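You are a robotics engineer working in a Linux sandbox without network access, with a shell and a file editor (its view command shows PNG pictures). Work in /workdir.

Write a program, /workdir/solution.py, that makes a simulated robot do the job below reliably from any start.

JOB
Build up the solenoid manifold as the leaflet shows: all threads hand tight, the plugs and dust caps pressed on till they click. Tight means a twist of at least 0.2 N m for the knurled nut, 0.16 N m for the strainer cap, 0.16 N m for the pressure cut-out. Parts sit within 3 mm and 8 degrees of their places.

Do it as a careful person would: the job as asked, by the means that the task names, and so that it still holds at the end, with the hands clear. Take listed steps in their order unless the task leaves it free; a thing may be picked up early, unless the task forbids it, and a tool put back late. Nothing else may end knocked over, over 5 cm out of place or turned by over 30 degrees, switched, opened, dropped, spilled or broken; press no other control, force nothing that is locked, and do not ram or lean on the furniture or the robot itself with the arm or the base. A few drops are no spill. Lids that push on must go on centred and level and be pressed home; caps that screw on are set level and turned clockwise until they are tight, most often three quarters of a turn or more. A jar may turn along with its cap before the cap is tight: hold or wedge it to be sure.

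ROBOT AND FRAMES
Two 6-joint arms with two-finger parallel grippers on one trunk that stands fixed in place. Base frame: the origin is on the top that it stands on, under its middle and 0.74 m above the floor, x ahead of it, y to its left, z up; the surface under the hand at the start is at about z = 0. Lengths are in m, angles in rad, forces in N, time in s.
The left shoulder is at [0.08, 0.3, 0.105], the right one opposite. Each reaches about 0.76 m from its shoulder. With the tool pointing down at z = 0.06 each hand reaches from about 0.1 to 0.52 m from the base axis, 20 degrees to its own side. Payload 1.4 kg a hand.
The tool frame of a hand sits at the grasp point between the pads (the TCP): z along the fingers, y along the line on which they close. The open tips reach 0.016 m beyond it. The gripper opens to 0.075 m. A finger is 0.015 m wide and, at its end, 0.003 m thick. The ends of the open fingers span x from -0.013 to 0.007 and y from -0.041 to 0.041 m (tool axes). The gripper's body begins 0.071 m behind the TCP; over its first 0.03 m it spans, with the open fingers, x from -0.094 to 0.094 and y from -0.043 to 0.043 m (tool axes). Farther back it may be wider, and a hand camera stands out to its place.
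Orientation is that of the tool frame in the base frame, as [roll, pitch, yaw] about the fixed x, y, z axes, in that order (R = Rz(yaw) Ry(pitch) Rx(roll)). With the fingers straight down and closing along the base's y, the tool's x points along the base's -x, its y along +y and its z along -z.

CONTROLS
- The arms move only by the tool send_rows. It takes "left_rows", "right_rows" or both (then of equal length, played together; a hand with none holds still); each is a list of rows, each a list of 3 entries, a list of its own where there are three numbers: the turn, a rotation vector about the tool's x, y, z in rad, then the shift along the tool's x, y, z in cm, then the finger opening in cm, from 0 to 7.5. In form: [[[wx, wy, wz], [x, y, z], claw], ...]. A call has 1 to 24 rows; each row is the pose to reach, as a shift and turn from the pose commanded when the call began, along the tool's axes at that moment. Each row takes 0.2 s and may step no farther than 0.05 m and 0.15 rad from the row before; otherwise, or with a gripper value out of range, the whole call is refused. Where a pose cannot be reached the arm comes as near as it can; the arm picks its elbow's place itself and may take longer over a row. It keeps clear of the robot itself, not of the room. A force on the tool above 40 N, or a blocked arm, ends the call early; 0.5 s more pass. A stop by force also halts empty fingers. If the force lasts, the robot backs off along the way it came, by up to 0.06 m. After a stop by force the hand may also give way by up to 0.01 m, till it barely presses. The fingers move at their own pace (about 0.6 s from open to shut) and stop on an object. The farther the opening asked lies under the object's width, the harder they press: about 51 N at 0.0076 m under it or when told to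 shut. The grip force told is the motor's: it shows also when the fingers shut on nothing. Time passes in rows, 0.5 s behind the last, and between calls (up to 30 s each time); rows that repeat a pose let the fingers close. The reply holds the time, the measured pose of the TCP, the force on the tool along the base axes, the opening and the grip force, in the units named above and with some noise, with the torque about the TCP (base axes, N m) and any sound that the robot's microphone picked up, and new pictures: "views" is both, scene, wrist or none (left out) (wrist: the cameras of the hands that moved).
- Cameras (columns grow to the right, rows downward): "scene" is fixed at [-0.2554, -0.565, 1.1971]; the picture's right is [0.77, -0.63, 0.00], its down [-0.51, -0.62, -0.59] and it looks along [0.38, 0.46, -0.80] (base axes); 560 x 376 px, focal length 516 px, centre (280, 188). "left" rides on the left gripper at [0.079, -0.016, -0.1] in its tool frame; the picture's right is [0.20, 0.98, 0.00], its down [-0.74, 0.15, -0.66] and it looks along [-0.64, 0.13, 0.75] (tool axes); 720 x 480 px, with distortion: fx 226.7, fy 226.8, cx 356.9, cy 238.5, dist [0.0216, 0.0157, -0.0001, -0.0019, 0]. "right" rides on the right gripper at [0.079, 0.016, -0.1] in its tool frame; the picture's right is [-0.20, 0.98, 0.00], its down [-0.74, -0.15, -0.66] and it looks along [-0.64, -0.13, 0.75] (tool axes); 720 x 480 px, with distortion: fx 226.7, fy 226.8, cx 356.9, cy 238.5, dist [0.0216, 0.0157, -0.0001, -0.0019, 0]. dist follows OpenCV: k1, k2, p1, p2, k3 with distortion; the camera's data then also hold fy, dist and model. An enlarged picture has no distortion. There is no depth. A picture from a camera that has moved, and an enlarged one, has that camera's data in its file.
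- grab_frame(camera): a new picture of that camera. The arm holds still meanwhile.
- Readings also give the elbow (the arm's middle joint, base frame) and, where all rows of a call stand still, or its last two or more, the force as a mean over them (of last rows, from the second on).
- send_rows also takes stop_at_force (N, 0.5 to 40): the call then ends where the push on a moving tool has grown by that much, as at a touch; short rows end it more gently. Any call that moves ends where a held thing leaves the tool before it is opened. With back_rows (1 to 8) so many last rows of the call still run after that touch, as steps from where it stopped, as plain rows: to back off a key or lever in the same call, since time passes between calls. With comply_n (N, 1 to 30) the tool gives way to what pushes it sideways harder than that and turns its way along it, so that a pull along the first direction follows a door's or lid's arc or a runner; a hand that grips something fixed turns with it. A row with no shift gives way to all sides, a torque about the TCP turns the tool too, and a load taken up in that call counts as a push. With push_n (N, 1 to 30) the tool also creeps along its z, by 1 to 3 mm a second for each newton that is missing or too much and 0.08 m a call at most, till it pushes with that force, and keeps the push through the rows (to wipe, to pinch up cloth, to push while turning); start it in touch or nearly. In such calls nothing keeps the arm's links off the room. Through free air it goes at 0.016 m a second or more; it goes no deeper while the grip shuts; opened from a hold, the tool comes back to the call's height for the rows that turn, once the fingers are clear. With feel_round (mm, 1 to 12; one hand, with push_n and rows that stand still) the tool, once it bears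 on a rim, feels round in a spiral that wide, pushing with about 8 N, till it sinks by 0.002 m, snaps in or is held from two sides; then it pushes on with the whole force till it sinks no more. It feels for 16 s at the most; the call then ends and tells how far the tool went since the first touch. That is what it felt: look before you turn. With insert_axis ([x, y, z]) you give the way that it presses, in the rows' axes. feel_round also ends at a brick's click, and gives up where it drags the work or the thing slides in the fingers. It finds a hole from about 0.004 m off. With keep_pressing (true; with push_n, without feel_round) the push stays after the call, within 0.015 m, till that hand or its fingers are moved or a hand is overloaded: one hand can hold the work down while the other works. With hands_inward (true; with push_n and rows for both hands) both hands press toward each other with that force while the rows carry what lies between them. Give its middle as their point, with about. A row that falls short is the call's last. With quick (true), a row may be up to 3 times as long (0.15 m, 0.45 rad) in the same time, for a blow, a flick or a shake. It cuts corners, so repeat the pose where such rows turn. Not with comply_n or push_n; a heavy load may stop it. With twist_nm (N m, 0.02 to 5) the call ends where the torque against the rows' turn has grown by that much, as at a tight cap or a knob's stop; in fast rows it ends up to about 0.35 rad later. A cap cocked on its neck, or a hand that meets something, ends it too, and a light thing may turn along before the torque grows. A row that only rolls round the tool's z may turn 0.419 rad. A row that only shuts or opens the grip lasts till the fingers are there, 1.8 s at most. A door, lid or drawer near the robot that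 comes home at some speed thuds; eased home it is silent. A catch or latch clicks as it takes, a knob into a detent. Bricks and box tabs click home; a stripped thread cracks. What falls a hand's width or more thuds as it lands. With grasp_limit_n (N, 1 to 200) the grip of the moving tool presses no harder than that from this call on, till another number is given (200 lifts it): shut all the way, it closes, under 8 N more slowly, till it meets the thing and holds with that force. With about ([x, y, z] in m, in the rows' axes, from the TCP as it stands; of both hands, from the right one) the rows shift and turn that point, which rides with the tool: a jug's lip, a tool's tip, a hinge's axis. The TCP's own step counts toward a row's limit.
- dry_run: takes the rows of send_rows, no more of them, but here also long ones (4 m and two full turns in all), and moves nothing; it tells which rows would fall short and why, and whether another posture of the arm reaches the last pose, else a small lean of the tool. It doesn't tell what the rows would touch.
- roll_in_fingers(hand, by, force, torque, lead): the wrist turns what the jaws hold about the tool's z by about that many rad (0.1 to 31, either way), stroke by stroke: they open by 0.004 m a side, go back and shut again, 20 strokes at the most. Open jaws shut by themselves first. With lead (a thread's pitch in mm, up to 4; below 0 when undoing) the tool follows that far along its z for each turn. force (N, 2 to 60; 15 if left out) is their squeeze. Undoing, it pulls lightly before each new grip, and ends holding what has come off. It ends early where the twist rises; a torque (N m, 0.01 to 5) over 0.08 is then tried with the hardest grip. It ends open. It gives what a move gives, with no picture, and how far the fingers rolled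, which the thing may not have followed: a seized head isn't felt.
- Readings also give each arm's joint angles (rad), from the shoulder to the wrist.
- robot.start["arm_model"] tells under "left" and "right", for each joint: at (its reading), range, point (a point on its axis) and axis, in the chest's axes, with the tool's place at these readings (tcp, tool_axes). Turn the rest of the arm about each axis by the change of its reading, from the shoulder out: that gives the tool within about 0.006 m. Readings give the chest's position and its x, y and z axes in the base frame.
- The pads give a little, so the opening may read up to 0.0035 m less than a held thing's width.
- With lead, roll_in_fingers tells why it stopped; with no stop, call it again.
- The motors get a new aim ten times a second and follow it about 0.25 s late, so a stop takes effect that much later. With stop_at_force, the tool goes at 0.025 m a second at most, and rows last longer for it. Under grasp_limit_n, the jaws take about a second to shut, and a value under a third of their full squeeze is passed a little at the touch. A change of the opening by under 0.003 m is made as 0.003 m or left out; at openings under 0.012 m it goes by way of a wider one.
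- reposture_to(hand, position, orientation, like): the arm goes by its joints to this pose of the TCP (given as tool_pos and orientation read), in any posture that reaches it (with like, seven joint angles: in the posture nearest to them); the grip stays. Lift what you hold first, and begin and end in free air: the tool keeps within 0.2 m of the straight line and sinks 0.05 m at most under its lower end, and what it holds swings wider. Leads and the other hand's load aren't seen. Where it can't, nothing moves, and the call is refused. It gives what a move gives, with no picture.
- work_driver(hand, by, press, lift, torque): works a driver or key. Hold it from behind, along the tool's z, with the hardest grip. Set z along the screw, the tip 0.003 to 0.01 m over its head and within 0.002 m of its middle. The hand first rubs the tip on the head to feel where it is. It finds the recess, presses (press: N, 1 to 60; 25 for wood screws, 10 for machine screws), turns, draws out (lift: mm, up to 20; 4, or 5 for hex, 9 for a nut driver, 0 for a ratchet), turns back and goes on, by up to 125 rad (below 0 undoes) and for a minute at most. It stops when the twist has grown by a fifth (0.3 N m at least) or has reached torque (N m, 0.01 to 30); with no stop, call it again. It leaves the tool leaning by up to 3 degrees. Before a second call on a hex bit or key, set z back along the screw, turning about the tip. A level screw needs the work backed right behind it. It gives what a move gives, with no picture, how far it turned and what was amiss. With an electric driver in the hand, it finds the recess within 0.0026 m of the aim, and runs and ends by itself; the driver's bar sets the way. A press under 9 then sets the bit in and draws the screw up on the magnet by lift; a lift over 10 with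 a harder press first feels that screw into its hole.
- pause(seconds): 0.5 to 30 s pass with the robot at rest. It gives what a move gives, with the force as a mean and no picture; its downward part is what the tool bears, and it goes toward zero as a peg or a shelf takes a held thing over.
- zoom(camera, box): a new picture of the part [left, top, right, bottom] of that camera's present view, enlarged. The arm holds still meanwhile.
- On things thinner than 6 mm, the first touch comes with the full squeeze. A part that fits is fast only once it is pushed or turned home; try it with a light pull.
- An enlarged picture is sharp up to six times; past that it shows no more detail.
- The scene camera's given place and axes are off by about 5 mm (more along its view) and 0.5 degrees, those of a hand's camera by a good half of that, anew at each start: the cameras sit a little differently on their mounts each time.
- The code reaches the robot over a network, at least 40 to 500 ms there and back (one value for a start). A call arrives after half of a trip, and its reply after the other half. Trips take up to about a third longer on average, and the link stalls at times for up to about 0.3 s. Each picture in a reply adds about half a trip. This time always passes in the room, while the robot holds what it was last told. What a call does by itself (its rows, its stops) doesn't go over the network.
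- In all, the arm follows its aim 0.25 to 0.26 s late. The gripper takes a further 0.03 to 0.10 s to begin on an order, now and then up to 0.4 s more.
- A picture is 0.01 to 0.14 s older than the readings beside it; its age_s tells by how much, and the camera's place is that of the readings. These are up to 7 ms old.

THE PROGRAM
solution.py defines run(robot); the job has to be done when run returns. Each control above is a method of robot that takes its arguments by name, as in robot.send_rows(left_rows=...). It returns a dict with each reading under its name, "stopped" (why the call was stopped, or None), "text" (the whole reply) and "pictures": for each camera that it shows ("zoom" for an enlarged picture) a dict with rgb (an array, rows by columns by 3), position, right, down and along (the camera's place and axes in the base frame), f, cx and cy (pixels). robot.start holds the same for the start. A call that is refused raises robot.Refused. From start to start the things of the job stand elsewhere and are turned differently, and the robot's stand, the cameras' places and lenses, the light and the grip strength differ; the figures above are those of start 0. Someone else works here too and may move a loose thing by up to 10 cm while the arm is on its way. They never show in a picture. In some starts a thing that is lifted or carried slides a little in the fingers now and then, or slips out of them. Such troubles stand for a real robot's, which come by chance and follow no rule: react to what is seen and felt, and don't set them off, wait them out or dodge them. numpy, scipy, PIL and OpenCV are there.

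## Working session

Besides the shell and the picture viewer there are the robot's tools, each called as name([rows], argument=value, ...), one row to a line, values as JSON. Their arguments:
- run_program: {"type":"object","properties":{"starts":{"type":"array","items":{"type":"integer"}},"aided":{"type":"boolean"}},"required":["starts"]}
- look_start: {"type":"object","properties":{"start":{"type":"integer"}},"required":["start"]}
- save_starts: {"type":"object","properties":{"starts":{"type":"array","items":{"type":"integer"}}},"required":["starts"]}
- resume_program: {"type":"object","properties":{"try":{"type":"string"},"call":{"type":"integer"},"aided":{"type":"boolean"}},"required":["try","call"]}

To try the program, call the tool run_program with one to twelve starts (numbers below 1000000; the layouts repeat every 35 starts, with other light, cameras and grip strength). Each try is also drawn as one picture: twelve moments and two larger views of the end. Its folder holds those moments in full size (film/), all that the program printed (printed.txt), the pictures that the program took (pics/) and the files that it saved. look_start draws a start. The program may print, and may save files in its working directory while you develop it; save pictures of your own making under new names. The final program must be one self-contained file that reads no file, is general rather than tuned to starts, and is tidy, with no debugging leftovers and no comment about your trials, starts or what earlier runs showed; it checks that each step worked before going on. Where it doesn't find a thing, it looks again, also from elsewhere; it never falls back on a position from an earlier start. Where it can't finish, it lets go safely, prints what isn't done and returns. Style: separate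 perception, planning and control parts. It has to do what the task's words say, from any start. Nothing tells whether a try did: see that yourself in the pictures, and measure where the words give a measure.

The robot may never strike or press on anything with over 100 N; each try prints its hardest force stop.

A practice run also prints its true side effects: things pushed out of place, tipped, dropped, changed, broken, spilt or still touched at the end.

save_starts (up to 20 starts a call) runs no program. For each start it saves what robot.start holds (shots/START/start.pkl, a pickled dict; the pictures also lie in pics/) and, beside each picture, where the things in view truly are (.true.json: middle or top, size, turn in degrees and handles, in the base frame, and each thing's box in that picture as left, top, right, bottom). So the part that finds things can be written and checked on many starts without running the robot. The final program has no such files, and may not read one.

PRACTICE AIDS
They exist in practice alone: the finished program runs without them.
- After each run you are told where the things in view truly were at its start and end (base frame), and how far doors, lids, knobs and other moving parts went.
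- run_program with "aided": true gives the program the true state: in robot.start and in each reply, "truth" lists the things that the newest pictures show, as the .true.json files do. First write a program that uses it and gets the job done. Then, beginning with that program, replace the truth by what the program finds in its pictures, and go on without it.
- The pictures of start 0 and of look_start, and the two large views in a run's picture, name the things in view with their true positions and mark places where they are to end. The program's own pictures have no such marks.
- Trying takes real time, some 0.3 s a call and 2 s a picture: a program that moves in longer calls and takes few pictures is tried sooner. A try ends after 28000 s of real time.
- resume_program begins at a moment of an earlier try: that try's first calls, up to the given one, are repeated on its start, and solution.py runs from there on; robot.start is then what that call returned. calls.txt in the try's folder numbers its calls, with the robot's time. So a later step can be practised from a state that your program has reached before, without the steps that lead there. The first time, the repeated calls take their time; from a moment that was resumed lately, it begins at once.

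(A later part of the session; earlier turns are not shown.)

```bash
cd /workdir && cat src/b_models.py
```

```text
# =====================================================================================================================
# Models: the parts, the fixtures and the robot, with sizes in millimetres
# =====================================================================================================================

WOOD, DARK, SLATE, LIGHT, STEEL, BRASS, COPPER, RED, GREEN, BLUE, ANY = range(11)

# Share, mean and spread of (log red/green, log blue/green, log brightness), relative to the bench's wood.
COLOUR_MODES = {
    WOOD: [(0.9, (0, 0, -0.05), (0.04, 0.06, 0.22)), (0.1, (-0.02, 0.03, -0.5), (0.04, 0.07, 0.25))],
    DARK: [(0.8, (-0.15, 0.27, -1.2), (0.06, 0.08, 0.45)), (0.2, (-0.05, 0.12, -1.7), (0.1, 0.12, 0.4))],
    SLATE: [(1, (-0.14, 0.27, -0.75), (0.06, 0.08, 0.35))],
    LIGHT: [(0.6, (-0.17, 0.26, 0.2), (0.05, 0.07, 0.25)), (0.4, (-0.14, 0.23, -0.5), (0.06, 0.08, 0.35))],
    STEEL: [(0.7, (0, 0.04, -0.55), (0.07, 0.12, 0.35)), (0.3, (-0.16, 0.27, 0), (0.05, 0.07, 0.4))],
    BRASS: [(0.9, (0.1, -0.65, -0.7), (0.12, 0.22, 0.55)), (0.1, (-0.21, -0.15, 0.35), (0.05, 0.22, 0.2))],
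    COPPER: [(1, (0.38, -0.18, -0.5), (0.2, 0.17, 0.45))],
    RED: [(1, (1.1, 0.2, -0.85), (0.24, 0.13, 0.45))],
    GREEN: [(1, (-0.9, -0.28, -1.0), (0.3, 0.18, 0.5))],
    BLUE: [(1, (-0.62, 0.85, -0.65), (0.18, 0.16, 0.5))],
}

TOOL_DOWN = np.diag([-1.0, 1.0, -1.0])
TIP = 16 * MM
WIDEST = 75 * MM

# A grip closes through a point at a height on the part's axis (or aside from it), with the finger tips a depth beyond
# that point, which lies a lead ahead of their middle. Its turns (degrees) take the part's y axis to the line of closing.
ALONG_X, ALONG_Y, ALONG_Z = (90 * Z, 270 * Z), (0 * Z, 180 * Z), (90 * X, 270 * X)
Grip = collections.namedtuple("Grip", "width height depth turns cost aside lead", defaults=[ALONG_Y[:1], 0, 0, 0])
Grasp = collections.namedtuple("Grasp", "frame width cost")


class Kind:
    """A kind of part, standing on its origin: its looks, its hull, the sides it can rest on and its grasps."""

    def __init__(self, name, solids, hull, ups, grips, squeeze, turned=True):
        self.name, self.shape, self.hull, self.squeeze = name, Shape(solids), Shape(hull), squeeze
        self.turned, self.height = turned, self.hull.corners[:, 2].max()
        self.colour = max(solids, key=lambda solid: solid.half.prod()).colour
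        self.rests = [self.resting(up) for up in ups]
        slants = np.arange(15, 180 if np.min(ups, axis=0)[2] < 0 else 90, 30) * DEG
        self.leanings = [self.resting(rot(yaw * Z) @ rot(slant * Y) @ Z) for slant in slants
                         for yaw in np.arange(0, 6, 9 if turned else 0.52 / np.sin(slant))]
        self.grasps = [Grasp(pose(np.array([0, grip.aside, grip.height]) * MM, turn * DEG)
                             @ pose(turn=rot(pitch * DEG * Y) @ TOOL_DOWN)
                             @ pose((-grip.lead * MM, 0, grip.depth * MM - TIP)), grip.width * MM, grip.cost)
                       for grip in grips for turn in grip.turns for pitch in np.arange(-180, 180, 7.5)]
        # The turns about its axis that leave the part as it is.
        self.spins = np.array([pose(turn=spin * DEG * Z) for spin in range(0, 360, 15 if turned else 360)])

    def resting(self, up):
        """The pose in which the part, with one of its directions up, touches the bench over the origin."""
        turn = rot(np.pi * X if up[2] < -0.99 else turn_between(up, Z))
        return pose(-(self.hull.corners @ turn[2]).min() * Z - (turn @ self.hull.middle) * (1, 1, 0), turn)


def coil_solids(colour):
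    walls = [((-13.3, -11), (-10.3, 10.3)), ((11, 13.3), (-10.3, 10.3)), ((-13.3, 13.3), (8.1, 10.3)),
             ((-13.3, 13.3), (-10.3, -8.1))]
    return [block((-19, 19), (-19, 19), (0, 40), colour), rod(12.6, 39, 40.05, LIGHT), rod(7.1, 39, 40.1, ANY),
            block((-14.3, 14.3), (-19.05, 0), (25.5, 36), LIGHT), block((-13.4, 13.4), (-52, -19), (0.4, 10.4), colour),
            *[block(xs, ys, (10.4, 20.8), DARK, at=(0, -39, 0)) for xs, ys in walls]]


def coil_kind(name, colour):
    hull = [block((-19, 19), (-19, 19), (0, 40), ANY), block((-13.4, 13.4), (-52, -19), (0.4, 20.8), ANY)]
    return Kind(name, coil_solids(colour), hull, [Z, X, -X, -Y, -Z],
                [Grip(38, 19, 7, ALONG_X), Grip(38, 31, 6, ALONG_Y, 0.3), Grip(38, 31, 5, ALONG_X, 0.6)], 30, turned=False)


def dust_cap_kind(name, colour):
    return Kind(name, [lathe([(10.8, 0), (10.8, 13.9), (9.9, 16)], colour)], [rod(10.8, 0, 16, ANY, sides=12)],
                [Z, X, -Z], [Grip(21.6, 9, 5)], 35)


RING = Kind("seal ring", tube(8, 12, 0, 8, DARK), [rod(11.6, 0, 8, ANY, sides=12)], [Z, X],
            [Grip(23, 4, 2.5), Grip(23, 3.5, 0.3, cost=0.4, lead=3.5)], 5)
NUT = Kind("knurled nut", [lathe([(12.3, 0), (13.6, 2), (13.6, 14.5), (12.6, 16)], BRASS), rod(6, -0.05, 16.05, ANY)],
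           [rod(13.5, 0, 16, ANY, sides=12)], [Z, X], [Grip(27, 10.5, 3.5)], 25)
STRAINER_CAP = Kind("strainer cap", [lathe([(17.75, 0), (17.75, 24.7), (15.9, 27)], BRASS), rod(13, -0.05, 1, ANY)],
                    [rod(17.75, 0, 27, ANY, sides=12)], [Z, X, -Z], [Grip(35.5, 17, 7)], 30)
STRAINER = Kind("mesh strainer", [rod(9.85, 0, 41.9, STEEL), rod(10, 41.9, 48, STEEL), rod(10, 48, 48.02, LIGHT),
                                  rod(7.6, 47, 48.05, DARK)],
                [rod(10, 0, 48, ANY, sides=12)], [Z, X], [Grip(20, 39, 6), Grip(20, 30, 5, cost=0.3)], 10)
CUT_OUT = Kind("pressure cut-out",
               [rod(8.6, 0, 10.3, BRASS, sharp=False), lathe([(10.8, 10.3), (13.2, 11.9), (13.2, 18.6)], STEEL),
                rod(13.5, 18.6, 22.5, RED), lathe([(14, 22.5), (14, 43.5), (12.2, 45)], LIGHT), rod(7.7, 45, 46, DARK)],
               [rod(9, 0, 10.3, ANY, sides=12), rod(13.2, 10.3, 46, ANY, sides=12)], [X, Z, -Z],
               [Grip(26.5, 32, 6), Grip(46, 23, 5, ALONG_Z, 1)], 25)
PLUG = Kind("coil plug",
            [block((-9.3, 9.3), (-6.85, 6.85), (0, 9.3), DARK), block((-12.5, 12.5), (-12.5, 12.5), (9.3, 36), LIGHT, 2.5),
             rod(7.4, 12.5, 18.5, LIGHT, at=(0, 0, 22.9), axis=-Y, sides=6),
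             lathe([(6.75, 18.5), (6.75, 25.2), (5.8, 25.9)], DARK, at=(0, 0, 22.9), axis=-Y)],
            [block((-9.3, 9.3), (-6.85, 6.85), (0, 9.3), ANY), block((-12.5, 12.5), (-12.5, 12.5), (9.3, 36), ANY),
             rod(7.4, 12.5, 25.9, ANY, at=(0, 0, 22.9), axis=-Y, sides=8)], [X, -X, Z, -Y, -Z],
            [Grip(25, 25, 6, ALONG_X), Grip(38.4, 22.9, 6, ALONG_Y, 0.3, -6.7), Grip(36, 18, 4, ALONG_Z, 0.3)], 30,
            turned=False)
RED_CAP, BLUE_CAP = dust_cap_kind("red dust cap", RED), dust_cap_kind("blue dust cap", BLUE)
BLUE_COIL, GREEN_COIL = coil_kind("blue coil", BLUE), coil_kind("green coil", GREEN)
RED_COIL = coil_kind("red coil", RED)

POSTS = (-72, 0, 72)
HOUSING, NIPPLE, STUB = -148, 148, 61.9


def manifold_solids():
    """The manifold about the bench under its middle post; x runs from the housing to the nipple, y to the back."""
    solids = [block((-184, 184), (-29.1, 84.1), (0, 8), SLATE), rod(7, HOUSING, NIPPLE, COPPER, at=(0, 0, 28.6), axis=X),
              block((-45.3, 45.3), (-24.9, -12.3), (8, 8.1), LIGHT)]
    for x in POSTS:
        at, branch = (x, 0, 0), (x, 0, 28.6)
        solids += [block((-17, 17), (-16, 16), (15.5, 40), BRASS, 3, at=at),
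                   rod(13.7, 40, 48.1, BRASS, at=at, sides=6, phase=np.pi / 6), rod(7, 48.1, 94.3, STEEL, at=at),
                   lathe([(5.8, 94.3), (5.8, 103), (5.2, 105.4)], STEEL, at=at),
                   block((-13.25, 13.25), (19.8, 22.7), (35.4, 71.2), STEEL, at=at),
                   rod(5.75, 0, 65.75, COPPER, at=branch, axis=Y), rod(6.7, 65.75, 77.2, BRASS, at=branch, axis=Y)]
    housing, nipple = (HOUSING, 0, 0), (NIPPLE, 0, 0)
    solids += [rod(14.55, 8, 72.7, BRASS, at=housing), rod(12.8, 72.7, 85.7, BRASS, at=housing),
               rod(10.7, 84.7, 85.75, ANY, at=housing), rod(11.2, 17.3, 44, BRASS, at=nipple, sides=6),
               rod(4, 44, 56.7, COPPER, at=nipple), rod(7.1, 56.7, 62.7, BRASS, at=nipple, sides=6),
               lathe([(5.4, 62.7), (5.4, 71.3), (3.6, 73.7)], BRASS, at=nipple)]
    for x, side, colour in ((HOUSING, -1, RED), (NIPPLE, 1, BLUE)):
        solids += [rod(7.4, 0, STUB - 8, COPPER, at=(x, 0, 28.6), axis=Y), rod(7.4, 36.6, 65.1, COPPER, at=(x, STUB, 0)),
                   rod(6.5, 64.1, 65.15, ANY, at=(x, STUB, 0)),
                   rod(7.4, -8, 8, COPPER, at=(x, STUB - 5, 33.6), axis=unit(Y + Z), sharp=False),
                   block((x - 14.2, x + 14.2), (47.1, 77), (8, 8.1), colour),
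                   block((-7.4, 7.4), (-14.2, 14.2), (8, 34.5), COPPER, at=(110 * side, 0, 0)),
                   *[rod(4.7, 8, 13, STEEL, at=(110 * side, y, 0), sides=6) for y in (-17.1, 70.4)]]
    return solids


MANIFOLD = Shape(manifold_solids())

# A part's place on the manifold (on a coil, if it has a base), how it goes on, the heights of its foot where it meets
# its seat, where it comes to rest without force and where it ends, and the turn (rad) that takes a thread home.
Step = collections.namedtuple("Step", "kind place method mouth rest seat turn base", defaults=[0, None])
COIL_STEPS = [Step(kind, (x, 0), "slide", 105.5, 56, 56) for kind, x in zip((BLUE_COIL, GREEN_COIL, RED_COIL), POSTS)]
STEPS = [Step(STRAINER, (HOUSING, 0), "slide", 86, 58, 52),
         Step(RED_CAP, (HOUSING, STUB), "press", 65.5, 57, 56), Step(BLUE_CAP, (NIPPLE, STUB), "press", 65.5, 57, 56),
         Step(STRAINER_CAP, (HOUSING, 0), "screw", 86, 83, 78.3, 16), Step(CUT_OUT, (NIPPLE, 0), "screw", 74, 71, 65, 22),
         *[Step(RING, (x, 0), "slide", 105.5, 62, 48.1) for x in POSTS], *COIL_STEPS,
         *[Step(NUT, (x, 0), "screw", 105.5, 102, 96, 39) for x in POSTS],
         *[Step(PLUG, (0, -39), "press", 77, 75, 70, base=coil) for coil in COIL_STEPS]]

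# What stands at a fixed place beside the manifold: the plug holder, the cans, the rail, and the floor round the bench.
HOLDER = Shape([block((-95, 95), (-22, 22), (0, 13), WOOD, at=(319, -26, 0)),
                *[block((-14.5, 14.5), (-13, 13), (13, 21), WOOD, at=(319 + x, -26, 0)) for x in (-64, 0, 64)]])
BACKGROUND = Shape([rod(50, 0, 260, ANY, at=(-505, 323, 0), sides=8), rod(50, 0, 260, ANY, at=(-610, 332, 0), sides=8),
                    block((-1500, 1500), (385, 1500), (0, 60), ANY), block((-1500, 1500), (440, 1500), (0, 300), ANY)])
FLOOR = Shape([block((-2500, -680), (-1500, 400), (-1, 0), ANY), block((680, 2500), (-1500, 400), (-1, 0), ANY),
               block((-700, 700), (-1500, -395), (-1, 0), ANY)])


def leaflet_shape(half_width, ahead, foot):
    """The leaning board about the middle of its lower edge, and the foot behind it."""
    board = [block((-half_width, half_width), (-ahead, 2), (0, 299 + ahead), LIGHT),
             block((-200, 200), (-0.1, 0), (10, 287), ANY, sharp=False)]
    return Shape([*[solid.moved(pose(4 * MM * Z, -30.5 * DEG * X)) for solid in board],
                  block((-half_width, half_width), (20, 190), (0, foot), ANY, sharp=False)])


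LEAFLET, LEAFLET_HULL, LEAFLET_ROOM = leaflet_shape(211, 0, 2), leaflet_shape(217, 4, 25), leaflet_shape(320, 30, 25)
LEAFLET_PLACE = pose((0.03, 0.183, 0))

# Where the manifold and the leaflet may stand before the robot, as long as they have not been found.
UNEXPLORED = Shape([block((200, 900), (-600, 600), (0, 106), ANY), block((520, 900), (-600, 600), (0, 300), ANY)])


def capsule(start, end, radius):
    """A solid round a line between two points."""
    start, line = np.array(start, float), np.subtract(end, start)
    length = np.linalg.norm(line)
    return lathe([(0.6 * radius, -radius), (radius, -0.4 * radius), (radius, length + 0.4 * radius),
                  (0.6 * radius, length + radius)], ANY, at=start, axis=line / length, sides=10)


def beads(start, end, radius):
    """Spheres (x, y, z, radius in metres) along a line between two points."""
    count = 2 + int(np.linalg.norm(np.subtract(end, start)) / max(1.1 * radius, 5))
    return np.c_[np.linspace(start, end, count), np.full(count, radius)] * MM


MAST = Shape([rod(57, 0, 45, ANY, sides=12), capsule((0, 0, 40), (0, 0, 65), 41), capsule((-2, 0, 77), (-158, 0, 535), 24),
              capsule((-158, 0, 535), (-157, 0, 675), 30), capsule((-122, -38, 665), (-122, 38, 665), 38)])
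PEDESTAL = Shape([rod(47, 0, 130, ANY, sides=12)])
FOOT_PLATE = Shape([block((-42, 42), (-104, 104), (0, 2), ANY)])

# Capsules on each moving link, in the upright posture and about the turntable's axis.
LIMBS = {1: [((20, 0, 105), (20, 0, 369), 40), ((20, -12, 369), (20, 12, 369), 46)],
         2: [((20, 0, 369), (-40, 0, 420), 46), ((-40, 0, 420), (-40, 0, 614), 38)],
         3: [((-40, -12, 614), (-40, 12, 614), 38), ((-60, 0, 630), (-95, 0, 688), 36)],
         4: [((-40, 0, 680), (-40, 0, 740), 33)]}
LIMB_SHAPES = {link: Shape([capsule(*limb) for limb in limbs]) for link, limbs in LIMBS.items()}
LIMB_BEADS = {link: np.concatenate([beads(*limb) for limb in limbs]) for link, limbs in LIMBS.items()}
LIMB_BEADS[1] = LIMB_BEADS[1][LIMB_BEADS[1][:, 2] > 0.2]

# A finger in the tool's frame, level by level: z, its back's x, and its inner and outer y beyond half the opening.
FINGER = [(15.8, -4.4, 0, 2.7), (2.6, -15.9, 0, 5.3), (-10.3, -26.9, 0.7, 7.2), (-35.6, -51, 2.4, 17.9),
          (-52.4, -75, 4.1, 25.7)]
FINGER_FRONT = 6.3
PALM = Shape([block((-100, 8), (-66, 66), (-90, -50), ANY)])
HAND = Shape([*PALM.solids, capsule((-44, 0, -100), (-44, 0, -130), 32), block((0, 97), (-30, 30), (-126, -95), ANY)])


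@functools.lru_cache(64)
def finger_shape(gap):
    """Both fingers at an opening in millimetres."""
    solids = []
    for side in (-1, 1):
        rings = np.array([[(x, side * (gap / 2 + y), z) for x, y in
                           ((FINGER_FRONT, inner), (FINGER_FRONT, outer), (back, outer), (back, inner))]
                          for z, back, inner, outer in FINGER]) * MM
        solids += [Solid(rings[k:k + 2], DARK) for k in range(len(rings) - 1)]
    return Shape(solids)


@functools.lru_cache(64)
def hand_beads(gap, camera_y):
    """Spheres that fill the gripper and its camera in the tool's frame, at an opening in millimetres."""
    levels = np.array(FINGER[::-1])
    spheres = []
    for z in (14.4, 10.5, 6, 1, -5, -12, -20, -29, -39, -50):
        back, inner, outer = (np.interp(z, levels[:, 0], levels[:, k]) for k in (1, 2, 3))
        radius, back = (outer - inner) / 2, back - 2.5
        for y in (gap / 2 + inner + radius) * np.array([-1, 1]):
            spheres.append(beads((FINGER_FRONT + 1 - radius, y, z), (back + radius, y, z), radius))
    spheres += [beads((-85, y, -76), (-8, y, -76), 16) for y in (-28, 0, 28)]
    spheres += [beads((-92, -36, z), (-92, 36, z), 8) for z in (-62, -100)]
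    spheres += [beads((-44, 0, -95), (-44, 0, -125), 31), beads((-10, camera_y, -100), (70, camera_y, -112), 9),
                beads((83, camera_y, -108), (85, camera_y, -114), 18)]
    spheres = np.concatenate(spheres)
    spheres[:, 3] += 0.012 * np.linalg.norm(spheres[:, :3] - TIP * Z, axis=1) * (spheres[:, 2] < 0)
    return spheres
```

```bash
cd /workdir && cat src/i_control.py
```

```text
# =====================================================================================================================
# Control: moving one arm, and the moves that put a part on its seat
# =====================================================================================================================


class Trouble(Exception):
    """Something went otherwise than planned."""


class Stopped(Trouble):
    """The robot ended a move early."""


class Arm:
    """Moves an arm in true poses. Its commands lead the readings by what friction and weight hold the joints back."""

    MOST_LEAD = 0.025
    STIFFNESS = np.array([80, 90, 90, 10, 10, 10])  # N m per radian that a joint lags behind its command.
    FULL_GRIP = 50

    def __init__(self, robot, world, side):
        self.robot, self.world, self.side, self.model = robot, world, side, world.models[side]
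        self.command, self.lead, self.opening = self.joints, np.zeros(6), WIDEST
        self.doubt, self.clicked, self.reply = 0.0, False, robot.start

    @property
    def joints(self):
        return self.world.joints[self.side]

    @property
    def tool(self):
        return self.model.tool(self.joints).frame

    @property
    def gap(self):
        return self.world.gaps[self.side]

    def reading(self, name):
        return self.reply[f"{self.side}_{name}"]

    def joints_for(self, tools):
        joints, room = self.model.inverse(np.reshape(tools, (-1, 4, 4)))
        if room.min() < 0.003:
            raise Trouble("a pose is out of reach")
        return joints

    def send(self, commands, **options):
        """Plays rows of joint commands."""
        chain = self.model.chain
        commands = np.clip(commands, chain.limits[:, 0] + 0.004, chain.limits[:, 1] - 0.004)
        for rows in np.array_split(commands, 1 + (len(commands) - 1) // 24):
            steps = inv(chain.forward(self.command)) @ chain.forward(rows)
            entries = [[rotvec(step).tolist(), (100 * step[:3, 3]).tolist(), 100 * float(self.opening)] for step in steps]
            try:
                self.reply = reply = self.robot.send_rows(**{self.side + "_rows": entries}, **options)
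            except self.robot.Refused as refusal:
                raise Trouble(f"a move was refused: {refusal}") from refusal
            self.world.read(reply)
            self.command = rows[-1]
            self.clicked |= any(sound in str(reply.get("heard")) for sound in ("snap", "click"))
            if reply["stopped"] or "out of reach" in reply["text"]:
                self.command, self.lead, self.doubt = self.joints, np.zeros(6), 1.0
                raise Stopped(reply["stopped"] or "the arm fell short")

    def reckon(self):
        """After a stop the command is not known; in free air it lies close to the reading."""
        self.command = self.command + self.doubt * (self.joints - self.command)
        self.doubt /= 1 + self.doubt

    def rows_along(self, postures, paces):
        """Picks rows from close postures so that each step is allowed and moves the hand by about its pace (m)."""
        tools = self.model.chain.forward(postures)
        shifts = np.linalg.norm(np.diff(tools[:, :3, 3], axis=0), axis=1)
        turns = Rotation.from_matrix(tools[1:, :3, :3] @ tools[:-1, :3, :3].transpose(0, 2, 1)).magnitude()
        swings = np.abs(np.diff(postures, axis=0)).max(1)
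        efforts = np.max([shifts / 0.042, turns / 0.13, (shifts + 0.06 * swings) / paces], axis=0)
        efforts = np.r_[0, np.cumsum(efforts + 1e-9)]
        marks = np.linspace(0, efforts[-1], 2 + int(efforts[-1]))[1:]
        return np.array([np.interp(marks, efforts, column) for column in postures.T]).T

    def travel(self, goal, opening=None):
        """Goes to a posture along a free path, the slower the nearer it comes to anything or to its end."""
        space = Space(self.world, self.side, self.gap if opening is None else max(self.gap, opening))
        path = space.route(self.joints, goal)
        if path is None:
            raise Trouble("there is no free way")
        postures, marks = space.along(path, 0.004)
        room = np.minimum(np.interp(marks, marks[::4], space.clearance(postures[::4])), 0.6 * (marks[-1] - marks))
        postures += np.linspace(self.command - self.joints, np.zeros(6), len(postures))
        self.opening, self.lead = self.opening if opening is None else opening, np.zeros(6)
        self.send(np.r_[self.rows_along(postures, np.clip(1.5 * room[1:], 0.012, 0.07)), [goal]],
                  **({} if opening is None else {"grasp_limit_n": self.FULL_GRIP}))
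        self.reckon()

    def follow(self, tools, pace=0.012, rests=2, **options):
        """Moves the command through true poses that lie close together."""
        rows = self.rows_along(np.r_[[self.command], self.joints_for(tools) + self.lead], pace)
        self.send(np.r_[rows, rows[[-1] * rests]], **options)

    def glide(self, tool, pace=0.012, rests=2):
        """Moves the command along a straight line to a true pose."""
        start = self.model.tool(self.command - self.lead).frame
        way = difference(tool, start)
        self.follow([nudged(start, share * way) for share in np.linspace(0, 1, 12)[1:]], pace, rests)

    def correct(self, tool, within, tries):
        """In free air, makes up for the joints' lag until the tool is at a true pose to within a distance (m)."""
        for left in range(tries, -1, -1):
            self.lead = np.clip(self.command - self.joints, -self.MOST_LEAD, self.MOST_LEAD)
            if not left or np.linalg.norm(difference(tool, self.tool) * [1, 1, 0.4, 0.02, 0.02, 0.01]) < within:
                break
            self.glide(tool, 0.004)

    def settle(self, tool, within, pace=0.012, tries=4):
        self.glide(tool, pace)
        self.correct(tool, within, tries)

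    def rise(self, height):
        """Goes straight up by a height, or by as much of it as is in reach."""
        tools = np.array([shifted(self.tool, share * height * Z) for share in np.linspace(0, 1, 9)])
        reached = np.cumprod(self.model.inverse(tools)[1] > 0.005).sum()
        if reached > 1:
            self.glide(tools[reached - 1], rests=1)

    def work_fingers(self, opening, done, **options):
        self.opening = opening
        for _ in range(4):
            with contextlib.suppress(Stopped):
                self.send(self.command[None], **options)
            if done():
                break

    def grip(self, force):
        self.work_fingers(0.0, lambda: self.reading("finger_force") > 0.75 * min(force, 35), grasp_limit_n=force)

    def release(self, opening):
        self.work_fingers(opening, lambda: self.gap > opening - 1.5 * MM)
        self.reckon()

    def holds(self, width):
        return -6.5 * MM < self.gap - width < 3 * MM

    def push(self, point, forces):
        """Leans straight down on a point with growing forces until something clicks, and eases off again."""
        jacobian = self.model.chain.jacobian(self.joints + self.model.error(self.joints[None])[0])
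        give, eased = jacobian.T @ np.r_[-Z, np.cross(point - self.tool[:3, 3], -Z)] / self.STIFFNESS, self.command
        with contextlib.suppress(Stopped):
            for force in forces:
                rows = self.rows_along(np.linspace(self.command, eased + force * give, 12), 0.008)
                self.send(np.r_[rows, rows[[-1, -1]]])
                if self.clicked:
                    break
            self.send(self.rows_along(np.linspace(self.command, eased, 12), 0.02))


class Seating:
    """Puts a held part onto its seat. Heights are those of the part's foot over the bench, in millimetres."""

    OVERSHOOT = 3.5  # How far below a height the command goes, so that the lagging arm gets there.
    TWIST = 0.26  # N m from which on a thread counts as tight.
    RUNNING_GRIP, WRINGING_GRIP = 30, 40  # N; the fingers slip round a part at about 0.01 N m for each.

    def __init__(self, arm, part, hold):
        self.arm, self.world, self.part, self.hold, self.step = arm, arm.world, part, hold, hold.station.step
        arm.clicked = False

    @property
    def in_hand(self):
        return self.world.belief.values[self.part]

    @property
    def height(self):
        return (self.arm.tool @ self.in_hand)[2, 3] / MM

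    @property
    def turn(self):
        """How far clockwise the hand has turned from its hold."""
        return (0.6 - heading((self.arm.tool @ inv(self.tool(0)))[:, 0])) % (2 * np.pi) - 0.6

    def tool(self, height, turn=0.0):
        return self.world.seat(self.step, height) @ self.hold.spin @ pose(turn=-turn * Z) @ inv(self.in_hand)

    def hover(self, over, within):
        self.arm.settle(self.tool(self.step.mouth + over), within, 0.004)

    def lower(self, height):
        """Lets the part down to a height, and stirs it in growing circles where it catches."""
        start = max(self.height, height)
        for stage in np.linspace(start, height, 2 + int((start - height) / 14))[1:]:
            for radius in (0, 1.5 * MM, 3 * MM, 4.5 * MM):
                if radius:
                    self.stir(radius)
                self.arm.glide(self.tool(stage - self.OVERSHOOT), 0.003)
                if self.height < stage + 1.8:
                    break
            else:
                raise Trouble(f"the {self.part.kind.name} catches on its seat")

    def stir(self, radius):
        height, twist = self.height - self.OVERSHOOT, 0 if self.part.kind.turned else 4 * DEG
        self.arm.follow([shifted(self.tool(height, twist * np.sin(k * np.pi / 4.75)),
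                                 radius * min(1, (1 + k) / 3, (19 - k) / 3) * np.array([np.cos(k), np.sin(k), 0]))
                         for k in range(20)], 0.005)

    def press(self):
        """Presses the part on as hard as the grip bears; tells whether it clicked."""
        if not self.arm.clicked:
            self.arm.grip(35)
            self.arm.push(self.world.seat(self.step, self.height)[:3, 3], (12, 20))
        return self.arm.clicked

    def poke(self):
        """Presses the part, once it is let go, home with the shut finger tips; tells whether it clicked."""
        arm, turn = self.arm, self.arm.tool[:3, :3]
        top = self.world.seat(self.step, self.step.rest)[:3, 3] + self.part.kind.height * Z
        lowest = np.interp(turn[2, 0], [-0.05, 0.05], [FINGER_FRONT, FINGER[0][1]])
        tool = pose(top - turn @ np.array([lowest * MM, 0, TIP]), turn)
        arm.settle(shifted(tool, 7 * MM * Z), 1.5 * MM, tries=2)
        arm.grip(30)
        arm.settle(shifted(tool, 3 * MM * Z), 0.7 * MM, 0.004)
        arm.glide(shifted(tool, -self.OVERSHOOT * MM * Z), 0.003)
        arm.push(top, (22, 28, 33, 38))
        arm.rise(15 * MM)
        arm.release(self.hold.opening)
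        return arm.clicked

    def screw(self):
        """Turns the part stroke by stroke until it resists, and again with a new grip; tells whether it did."""
        step, first, turned, resisted = self.step, min(self.height, self.step.rest), 0.0, False
        self.arm.grip(self.RUNNING_GRIP)
        while turned < step.turn + 25:
            height = np.interp(turned + self.hold.stroke / 2, [0, step.turn], [first, step.seat])
            if turned:
                self.regrip(height, self.WRINGING_GRIP if resisted else self.RUNNING_GRIP)
            # The last stroke runs out without a stop, since a stop would let the hand twist back.
            if resisted and self.stroke(height, min(self.hold.stroke, 0.45), 0.003):
                return True
            resisted = not resisted and self.stroke(height, self.hold.stroke, 0.01, twist_nm=self.TWIST)
            turned += max(self.turn, 0.1)
        return False

    def stroke(self, height, angle, pace, **options):
        """Turns the part clockwise with a light push; tells whether it resisted with the twist."""
        try:
            self.arm.follow([self.tool(height - 1.5, turn) for turn in np.linspace(0, angle, 24)], pace, **options)
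        except Stopped as stop:
            if "torque" not in str(stop):
                raise
            return True
        return self.arm.reading("torque")[2] > self.TWIST

    def regrip(self, height, force):
        self.arm.release(self.hold.opening)
        self.arm.follow([self.tool(height, turn) for turn in np.linspace(max(self.turn, 0), 0, 24)], 0.02)
        self.arm.correct(self.tool(height), 1.2 * MM, 2)
        self.arm.grip(force)
        if not self.arm.holds(self.hold.grasp.width):
            raise Trouble(f"the {self.part.kind.name} is no longer between the fingers")

    def leave(self):
        """Lets go of the part on its seat and draws the hand out."""
        step = self.step
        self.arm.release(self.hold.opening)
        self.world.mount(self.part, step, 4 * MM)
        self.arm.rise(self.hold.station.lift + (step.rest - step.seat) * MM)
```

```bash
cd /workdir && cat src/j_job.py
```

```text
# =====================================================================================================================
# The job: looking round, handling the parts, and the order of work
# =====================================================================================================================


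class Scout:
    """Takes the cameras to where they see what is needed."""

    NEAR, FAR = (0.06, 0.09, 0.12), (0.14, 0.18, 0.22)

    def __init__(self, robot, world):
        self.robot, self.world, self.eyes = robot, world, Eyes(robot, world)
        self.finder = Finder(self.eyes)
        self.arms = {side: Arm(robot, world, side) for side in SIDES}

    def park(self, *sides):
        for side in sides:
            if np.abs(self.arms[side].joints - PARKED).max() > 0.1:
                self.arms[side].travel(PARKED)

    def arm(self, side):
        """An arm to work with, once the other is out of its way."""
        self.park(other_side(side))
        return self.arms[side]

    def look_with(self, side, point, distances, near, without=None):
        """Brings an empty hand's camera to where it sees a point; tells whether there is such a place."""
        for joints in itertools.islice(viewpoints(self.world, side, point, distances, near, without), 4):
            with contextlib.suppress(Trouble):
                self.arm(side).travel(joints, WIDEST)
                return True
        return False

    def look_at(self, point, distances, without=None, span=None, roll=0.0):
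        """A picture of a point, or None, from the nearer hand that can get there; roll asks for another side."""
        for side in sorted(SIDES, key=lambda side: np.linalg.norm(point[:2] - self.world.models[side].chain.base)):
            near = self.arms[side].joints.copy()
            near[5] -= np.copysign(roll, near[5])
            if self.look_with(side, point, distances, near, without):
                return self.eyes.take(side, point if span else None, span)
        return None

    def prepare(self):
        """Finds the manifold and the leaflet, learns the arms' errors from them, and looks for the parts."""
        world, eyes = self.world, self.eyes
        for view in self.overviews():
            if eyes.find_manifold(view):
                eyes.find_leaflet(view)
                break
        else:
            raise Trouble("the manifold is not to be found")
        self.park(*SIDES)
        if not world.leaflet.parent:
            eyes.find_leaflet(eyes.take("scene"))
        eyes.measure_thing(eyes.take("scene", world.frame(world.manifold)[:3, 3], 0.5), world.manifold)
        for side in SIDES:
            self.calibrate(side)
        self.search(lambda: not world.missing())

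    def overviews(self):
        yield self.eyes.adopt("scene", self.robot.start["pictures"]["scene"])
        self.park(*SIDES)
        yield self.eyes.take("scene")
        for side in SIDES:
            self.arm(side).travel(FOLDED - [0, 0.1, 0.3, 0, 0, 0])
            yield self.eyes.take(side)

    def calibrate(self, side):
        world, eyes = self.world, self.eyes
        for x, distances, roll in ((0, (0.2, 0.25, 0.3), 0), (-0.06, (0.1, 0.15, 0.2, 0.3), 1.2),
                                   (0.06, (0.1, 0.15, 0.2, 0.3), -1.2)):
            point = apply(world.frame(world.manifold), (x, 0, 0.04))
            if self.look_with(side, point, distances, np.r_[self.arms[side].joints[0], FOLDED[1:5], roll], world.manifold):
                view = eyes.take(side)
                eyes.measure_fingers(view)
                eyes.measure_thing(view, world.manifold, retries=10)

    def search(self, content, thorough=False):
        """Looks for the missing parts from one place after another, until content() says that it may stop."""
        for views, perched in self.sweeps(thorough):
            self.finder.detect(list(filter(None, views)), perched)
            if content():
                break

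    def sweeps(self, thorough):
        """Views of where parts were last, of the whole bench, of what that left hidden, and of all from close by."""
        world, finder = self.world, self.finder
        places = [part.last_place for part in world.missing() if part.last_place is not None]
        centre = places[-1] if places else world.frame(world.manifold)[:3, 3]
        finder.restart()
        for place in places:
            yield [self.look_at(place, self.FAR)], False
        self.park(*SIDES)
        yield self.eyes.tiles("scene", 3), False
        for spot in itertools.islice(finder.spots(centre), 16):
            yield [self.look_at(spot, self.FAR)], False
        if thorough:
            for part in world.loose(centre):
                world.lose(part)
            finder.restart()
            for spot in itertools.islice(finder.spots(centre), 60):
                yield [self.look_at(spot, self.NEAR)], True

    def inspect(self, part, hold=None):
        """Measures a loose part and its neighbours from close by, if it can with the hand that is to take it."""
        world, middle = self.world, self.world.middle(part)
        if hold and self.look_with(hold.side, middle, self.NEAR, self.arms[hold.side].joints_for(hold.tool)[0], part):
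            view = self.eyes.take(hold.side, middle, 0.2)
        else:
            view = self.look_at(middle, self.NEAR + self.FAR, part, 0.2)
        if view and not self.finder.confirm(view, part):
            raise Trouble(f"the {part.kind.name} is not where it was")
        for other in world.loose(middle, 0.08) if view else ():
            if other is not part:
                self.finder.check(view, other)
        if view and world.missing():
            self.finder.detect([view])

    def sight_held(self, side, part, step):
        """Measures how a part sits in the hand, and how it lies to a step's seat; tells whether it was seen."""
        world, eyes = self.world, self.eyes
        view = eyes.take(side, world.middle(part), 0.18)
        if step:
            eyes.measure_thing(view, world.manifold)
            if step.base and world.mounted(step.base):
                eyes.measure_thing(view, world.mounted(step.base))
        return self.finder.confirm_held(view, part)

    def looks_seated(self, side, part):
        """Whether a part that was just put on is as low as it should be; one that is not there is trouble."""
        world, step, view = self.world, part.step, self.eyes.take(side, self.world.middle(part), 0.2)
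        if not self.finder.confirm_mounted(view, part):
            view = self.look_at(world.middle(part), self.NEAR, part, 0.2, roll=1.5) or view
            if not self.finder.confirm_mounted(view, part) and self.finder.absent(view, part):
                world.lose(part)
                raise Trouble(f"the {part.kind.name} did not stay on its seat")
        doubt = np.sqrt(world.belief.spread(world.belief.pose(part))[2, 2])
        return world.belief.values[part][2, 3] < (step.seat + 2.5) * MM + 2 * doubt

    def review(self):
        """Looks over the finished manifold; an outer part that is plainly gone counts as missing."""
        world = self.world
        for x in (HOUSING, 0, NIPPLE):
            view = self.look_at(apply(world.frame(world.manifold), np.array([x, 0, 120]) * MM), self.NEAR, span=0.3)
            if view and self.eyes.measure_thing(view, world.manifold):
                for part in world.parts:
                    if part.step and part.step.method != "slide":
                        self.finder.check(view, part)


class Handler:
    """Moves parts about, one grasp, carry or set-down at a time, and plans anew after each."""

    def __init__(self, scout):
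        self.scout, self.world, self.eyes, self.arms = scout, scout.world, scout.eyes, scout.arms
        self.failed_holds = []

    @contextlib.contextmanager
    def trying(self, hold):
        """The arm for a hold, which is noted if it leads to trouble."""
        try:
            yield self.scout.arm(hold.side)
        except Trouble:
            self.failed_holds.append(hold)
            raise

    def next_hold(self, part, step):
        holds = Router(self.world, part, self.failed_holds).plan(step)
        if not holds and self.failed_holds:
            holds = Router(self.world, part).plan(step)
        if not holds:
            if step:
                self.make_room(part, step)
            raise Trouble(f"no hand can get at the {part.kind.name} and bring it to its place")
        return holds[0]

    def bring(self, part, step):
        """Makes one move toward a step's seat or, with no step, a free place; gives the hold once the part is there."""
        hold = self.next_hold(part, step)
        if part.parent == "bench":
            self.scout.inspect(part, hold)
            hold = self.next_hold(part, step)
            self.grasp(part, hold)
            self.arms[hold.side].rise(HOVER)
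            return None
        if part.parent == "manifold":
            self.grasp(part, hold)
        elif not self.carry(part, hold):
            return None
        elif not hold.station.step:
            self.set_down(part, hold)
        return hold if hold.station.step is step else None

    def grasp(self, part, hold):
        """Comes down on a part, with a last look from just over it, and grips it."""
        world, lift = self.world, hold.station.lift

        def aim(height):
            return shifted(world.frame(part) @ hold.spin @ hold.grasp.frame, height * Z)

        with self.trying(hold) as arm:
            top = apply(world.frame(part), part.kind.hull.corners)[:, 2].max()
            clear = np.clip(top + 7 * MM - apply(aim(0), TIP * Z)[2], 15 * MM, lift)
            arm.travel(arm.joints_for(aim(lift))[0], hold.opening)
            for height in (lift, clear):
                planned = world.middle(part)
                self.scout.finder.check(self.eyes.take(arm.side, planned, 0.17), part)
                if part.parent is None or np.linalg.norm(world.middle(part) - planned) > 6 * MM:
                    raise Trouble(f"the {part.kind.name} has moved")
                arm.settle(aim(clear), 1.5 * MM, tries=2)
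            try:
                arm.settle(aim(3 * MM), 1.5 * MM, 0.008, 1)
                if arm.tool[2, 3] > aim(7 * MM)[2, 3]:
                    raise Trouble(f"the fingers do not get down beside the {part.kind.name}")
                arm.settle(aim(0), 0.7 * MM, 0.004, 2)
                arm.grip(part.kind.squeeze)
                if not arm.holds(hold.grasp.width):
                    raise Trouble(f"the {part.kind.name} was not gripped well")
            except Trouble:
                arm.release(hold.opening)
                arm.rise(lift)
                raise
            world.attach(part, hold)

    def carry(self, part, hold):
        """Takes a held part to over a station; tells whether it still sits in the hand as planned."""
        world, step = self.world, hold.station.step
        with self.trying(hold) as arm:
            arm.travel(arm.joints_for(shifted(hold.tool, hold.station.lift * Z))[0])
            if step:
                self.eyes.measure_thing(self.eyes.take(arm.side), world.manifold, retries=4)
                if step.base and world.mounted(step.base):
                    world.mount(world.mounted(step.base), step.base, 1 * MM)
            if not self.scout.sight_held(arm.side, part, step) and step and len(self.failed_holds) < 2:
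                raise Trouble(f"the {part.kind.name} is not to be seen in the hand")
        return world.sits_as(part, hold.grasp)

    def set_down(self, part, hold):
        frame = hold.station.frame
        tool = frame @ hold.spin @ inv(self.world.belief.values[part])
        with self.trying(hold) as arm:
            arm.settle(shifted(tool, 6 * MM * Z), 1.2 * MM, 0.008, 2)
            if arm.tool[2, 3] > tool[2, 3] + 11 * MM:
                arm.rise(HOVER)
                raise Trouble(f"something lies where the {part.kind.name} was to go")
            arm.glide(shifted(tool, -2 * MM * Z), 0.003)
            arm.release(hold.opening)
            self.world.put(part, "bench", frame, resting_spread(frame, part.kind, 3 * MM, 5 * DEG))
            arm.rise(HOVER)

    def fit_on(self, part, hold):
        """Puts a held part on its seat, fastens it and lets go; tells whether it felt or sounded home."""
        step = hold.station.step
        with self.trying(hold) as arm:
            seating = Seating(arm, part, hold)
            try:
                if seating.height > step.mouth + 3:
                    seating.hover(6, 1 * MM)
                    self.scout.sight_held(arm.side, part, step)
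                    seating.hover(3, 0.5 * MM)
                    seating.lower(max(step.mouth - 6, step.rest))
                    self.scout.sight_held(arm.side, part, step)
                seating.lower(step.rest)
            except Trouble:
                arm.rise(max(step.mouth + 10 - seating.height, 5) * MM)
                raise
            try:
                home = step.method == "slide" or (seating.screw() if step.method == "screw" else seating.press())
            finally:
                seating.leave()
            return home or (step.method == "press" and seating.poke())

    def take_stock(self):
        """Notices a part that has left a hand, and looks for what has newly gone missing."""
        world = self.world
        for side, arm in self.arms.items():
            if part := world.held(side):
                arm.grip(part.kind.squeeze)
                if arm.holds(part.grasp.width):
                    return
                world.lose(part)
        long_gone = sum(part.last_place is None for part in world.missing())
        if len(world.missing()) > long_gone:
            self.scout.search(lambda: len(world.missing()) <= long_gone)
            for part in world.missing():
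                part.last_place = None

    def clear(self, part):
        """Takes a part to a free place on the bench."""
        for _ in range(6):
            with contextlib.suppress(Trouble):
                self.take_stock()
                if part.parent is None or self.bring(part, None):
                    return

    def empty_hands(self):
        for part in filter(None, map(self.world.held, SIDES)):
            self.clear(part)

    def make_room(self, part, step):
        """For a part that cannot be brought to its seat: looks closer, then moves away what lies next to either."""
        world = self.world
        self.empty_hands()
        if part.parent == "bench":
            self.scout.inspect(part)
        if part.parent and not Router(world, part).plan(step):
            for other in world.loose(world.middle(part), 0.1) + world.loose(world.seat(step, 0)[:3, 3], 0.1):
                if other is not part and Router(world, other).best_hold(0):
                    self.clear(other)
                    break

    def clear_ahead(self, step):
        """Moves away loose parts near a step's seat that the parts which go on before them would wall in."""
        world = self.world
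        for part in world.loose(world.seat(step, 0)[:3, 3], 0.11):
            last = max(number for number, other in enumerate(STEPS) if other.kind is part.kind)
            coming = [Body(other.kind.hull, world.seat(other, other.seat))
                      for other in STEPS[:last] if not world.mounted(other)]
            if part.parent == "bench" and coming:
                now, later = Router(world, part).pick_up(), Router(world, part, extra=coming).best_hold(0)
                if now and (not later or later.cost > now.cost + 1):
                    self.clear(part)


class Job:
    """Takes the steps in their order, makes sure of each, and makes good what goes wrong."""

    MOVES = 24  # The most moves, good and bad, that one part gets.

    def __init__(self, robot):
        self.world = World(robot.start)
        self.scout = Scout(robot, self.world)
        self.handler, self.unconfirmed = Handler(self.scout), []

    def build(self):
        self.scout.prepare()
        for _ in range(2):
            for step in STEPS:
                if not self.world.mounted(step) and not self.do(step):
                    self.unconfirmed.append(step)
            self.scout.review()
            if all(map(self.world.mounted, STEPS)):
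                break

    def do(self, step):
        """Puts one part on; tells whether it is known to be home."""
        handler, fittings, troubles = self.handler, 0, []
        handler.failed_holds = []
        handler.clear_ahead(step)
        for _ in range(self.MOVES):
            part = self.choose(step)
            try:
                if hold := handler.bring(part, step):
                    felt = handler.fit_on(part, hold)
                    seen, fittings = self.scout.looks_seated(hold.side, part), fittings + 1
                    if felt and (seen or fittings > 1):
                        return True
                    if fittings >= 3:
                        break
            except Trouble as trouble:
                troubles.append(trouble)
                if len(troubles) % 2 == 0:
                    handler.empty_hands()
        if not self.world.mounted(step):
            raise troubles[-1] if troubles else Trouble(f"the {step.kind.name} did not reach its seat")
        return False

    def choose(self, step):
        """The part to go on with: one that is in a hand or on the seat, else the nearest of its kind."""
        world = self.world

        def stock():
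            begun = filter(None, [*map(world.held, SIDES), world.mounted(step)])
            return [part for part in (*begun, *world.loose(world.seat(step, 0)[:3, 3])) if part.kind is step.kind]

        with contextlib.suppress(Trouble):
            self.handler.take_stock()
        if any(part and part.kind is not step.kind for part in map(world.held, SIDES)):
            raise Trouble("a part cannot be put down")
        if not stock():
            self.scout.search(stock, thorough=True)
        if not stock():
            raise Trouble(f"no {step.kind.name} is to be found")
        return stock()[0]

    def finish(self):
        """Puts down what is still held, takes the hands away and tells what is not done."""
        self.handler.empty_hands()
        for side, arm in self.scout.arms.items():
            with contextlib.suppress(Trouble):
                if part := self.world.held(side):
                    arm.release(WIDEST)
                    self.world.lose(part)
                self.scout.park(side)
        for number, step in enumerate(STEPS, 1):
            if not self.world.mounted(step):
                print(f"Not done: part {number}, the {step.kind.name}.")
            elif step in self.unconfirmed:
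                print(f"Not known to be home: part {number}, the {step.kind.name}.")


def run(robot):
    job = Job(robot)
    try:
        job.build()
    except Trouble as trouble:
        print(f"Gave up: {trouble}.")
    finally:
        job.finish()
```

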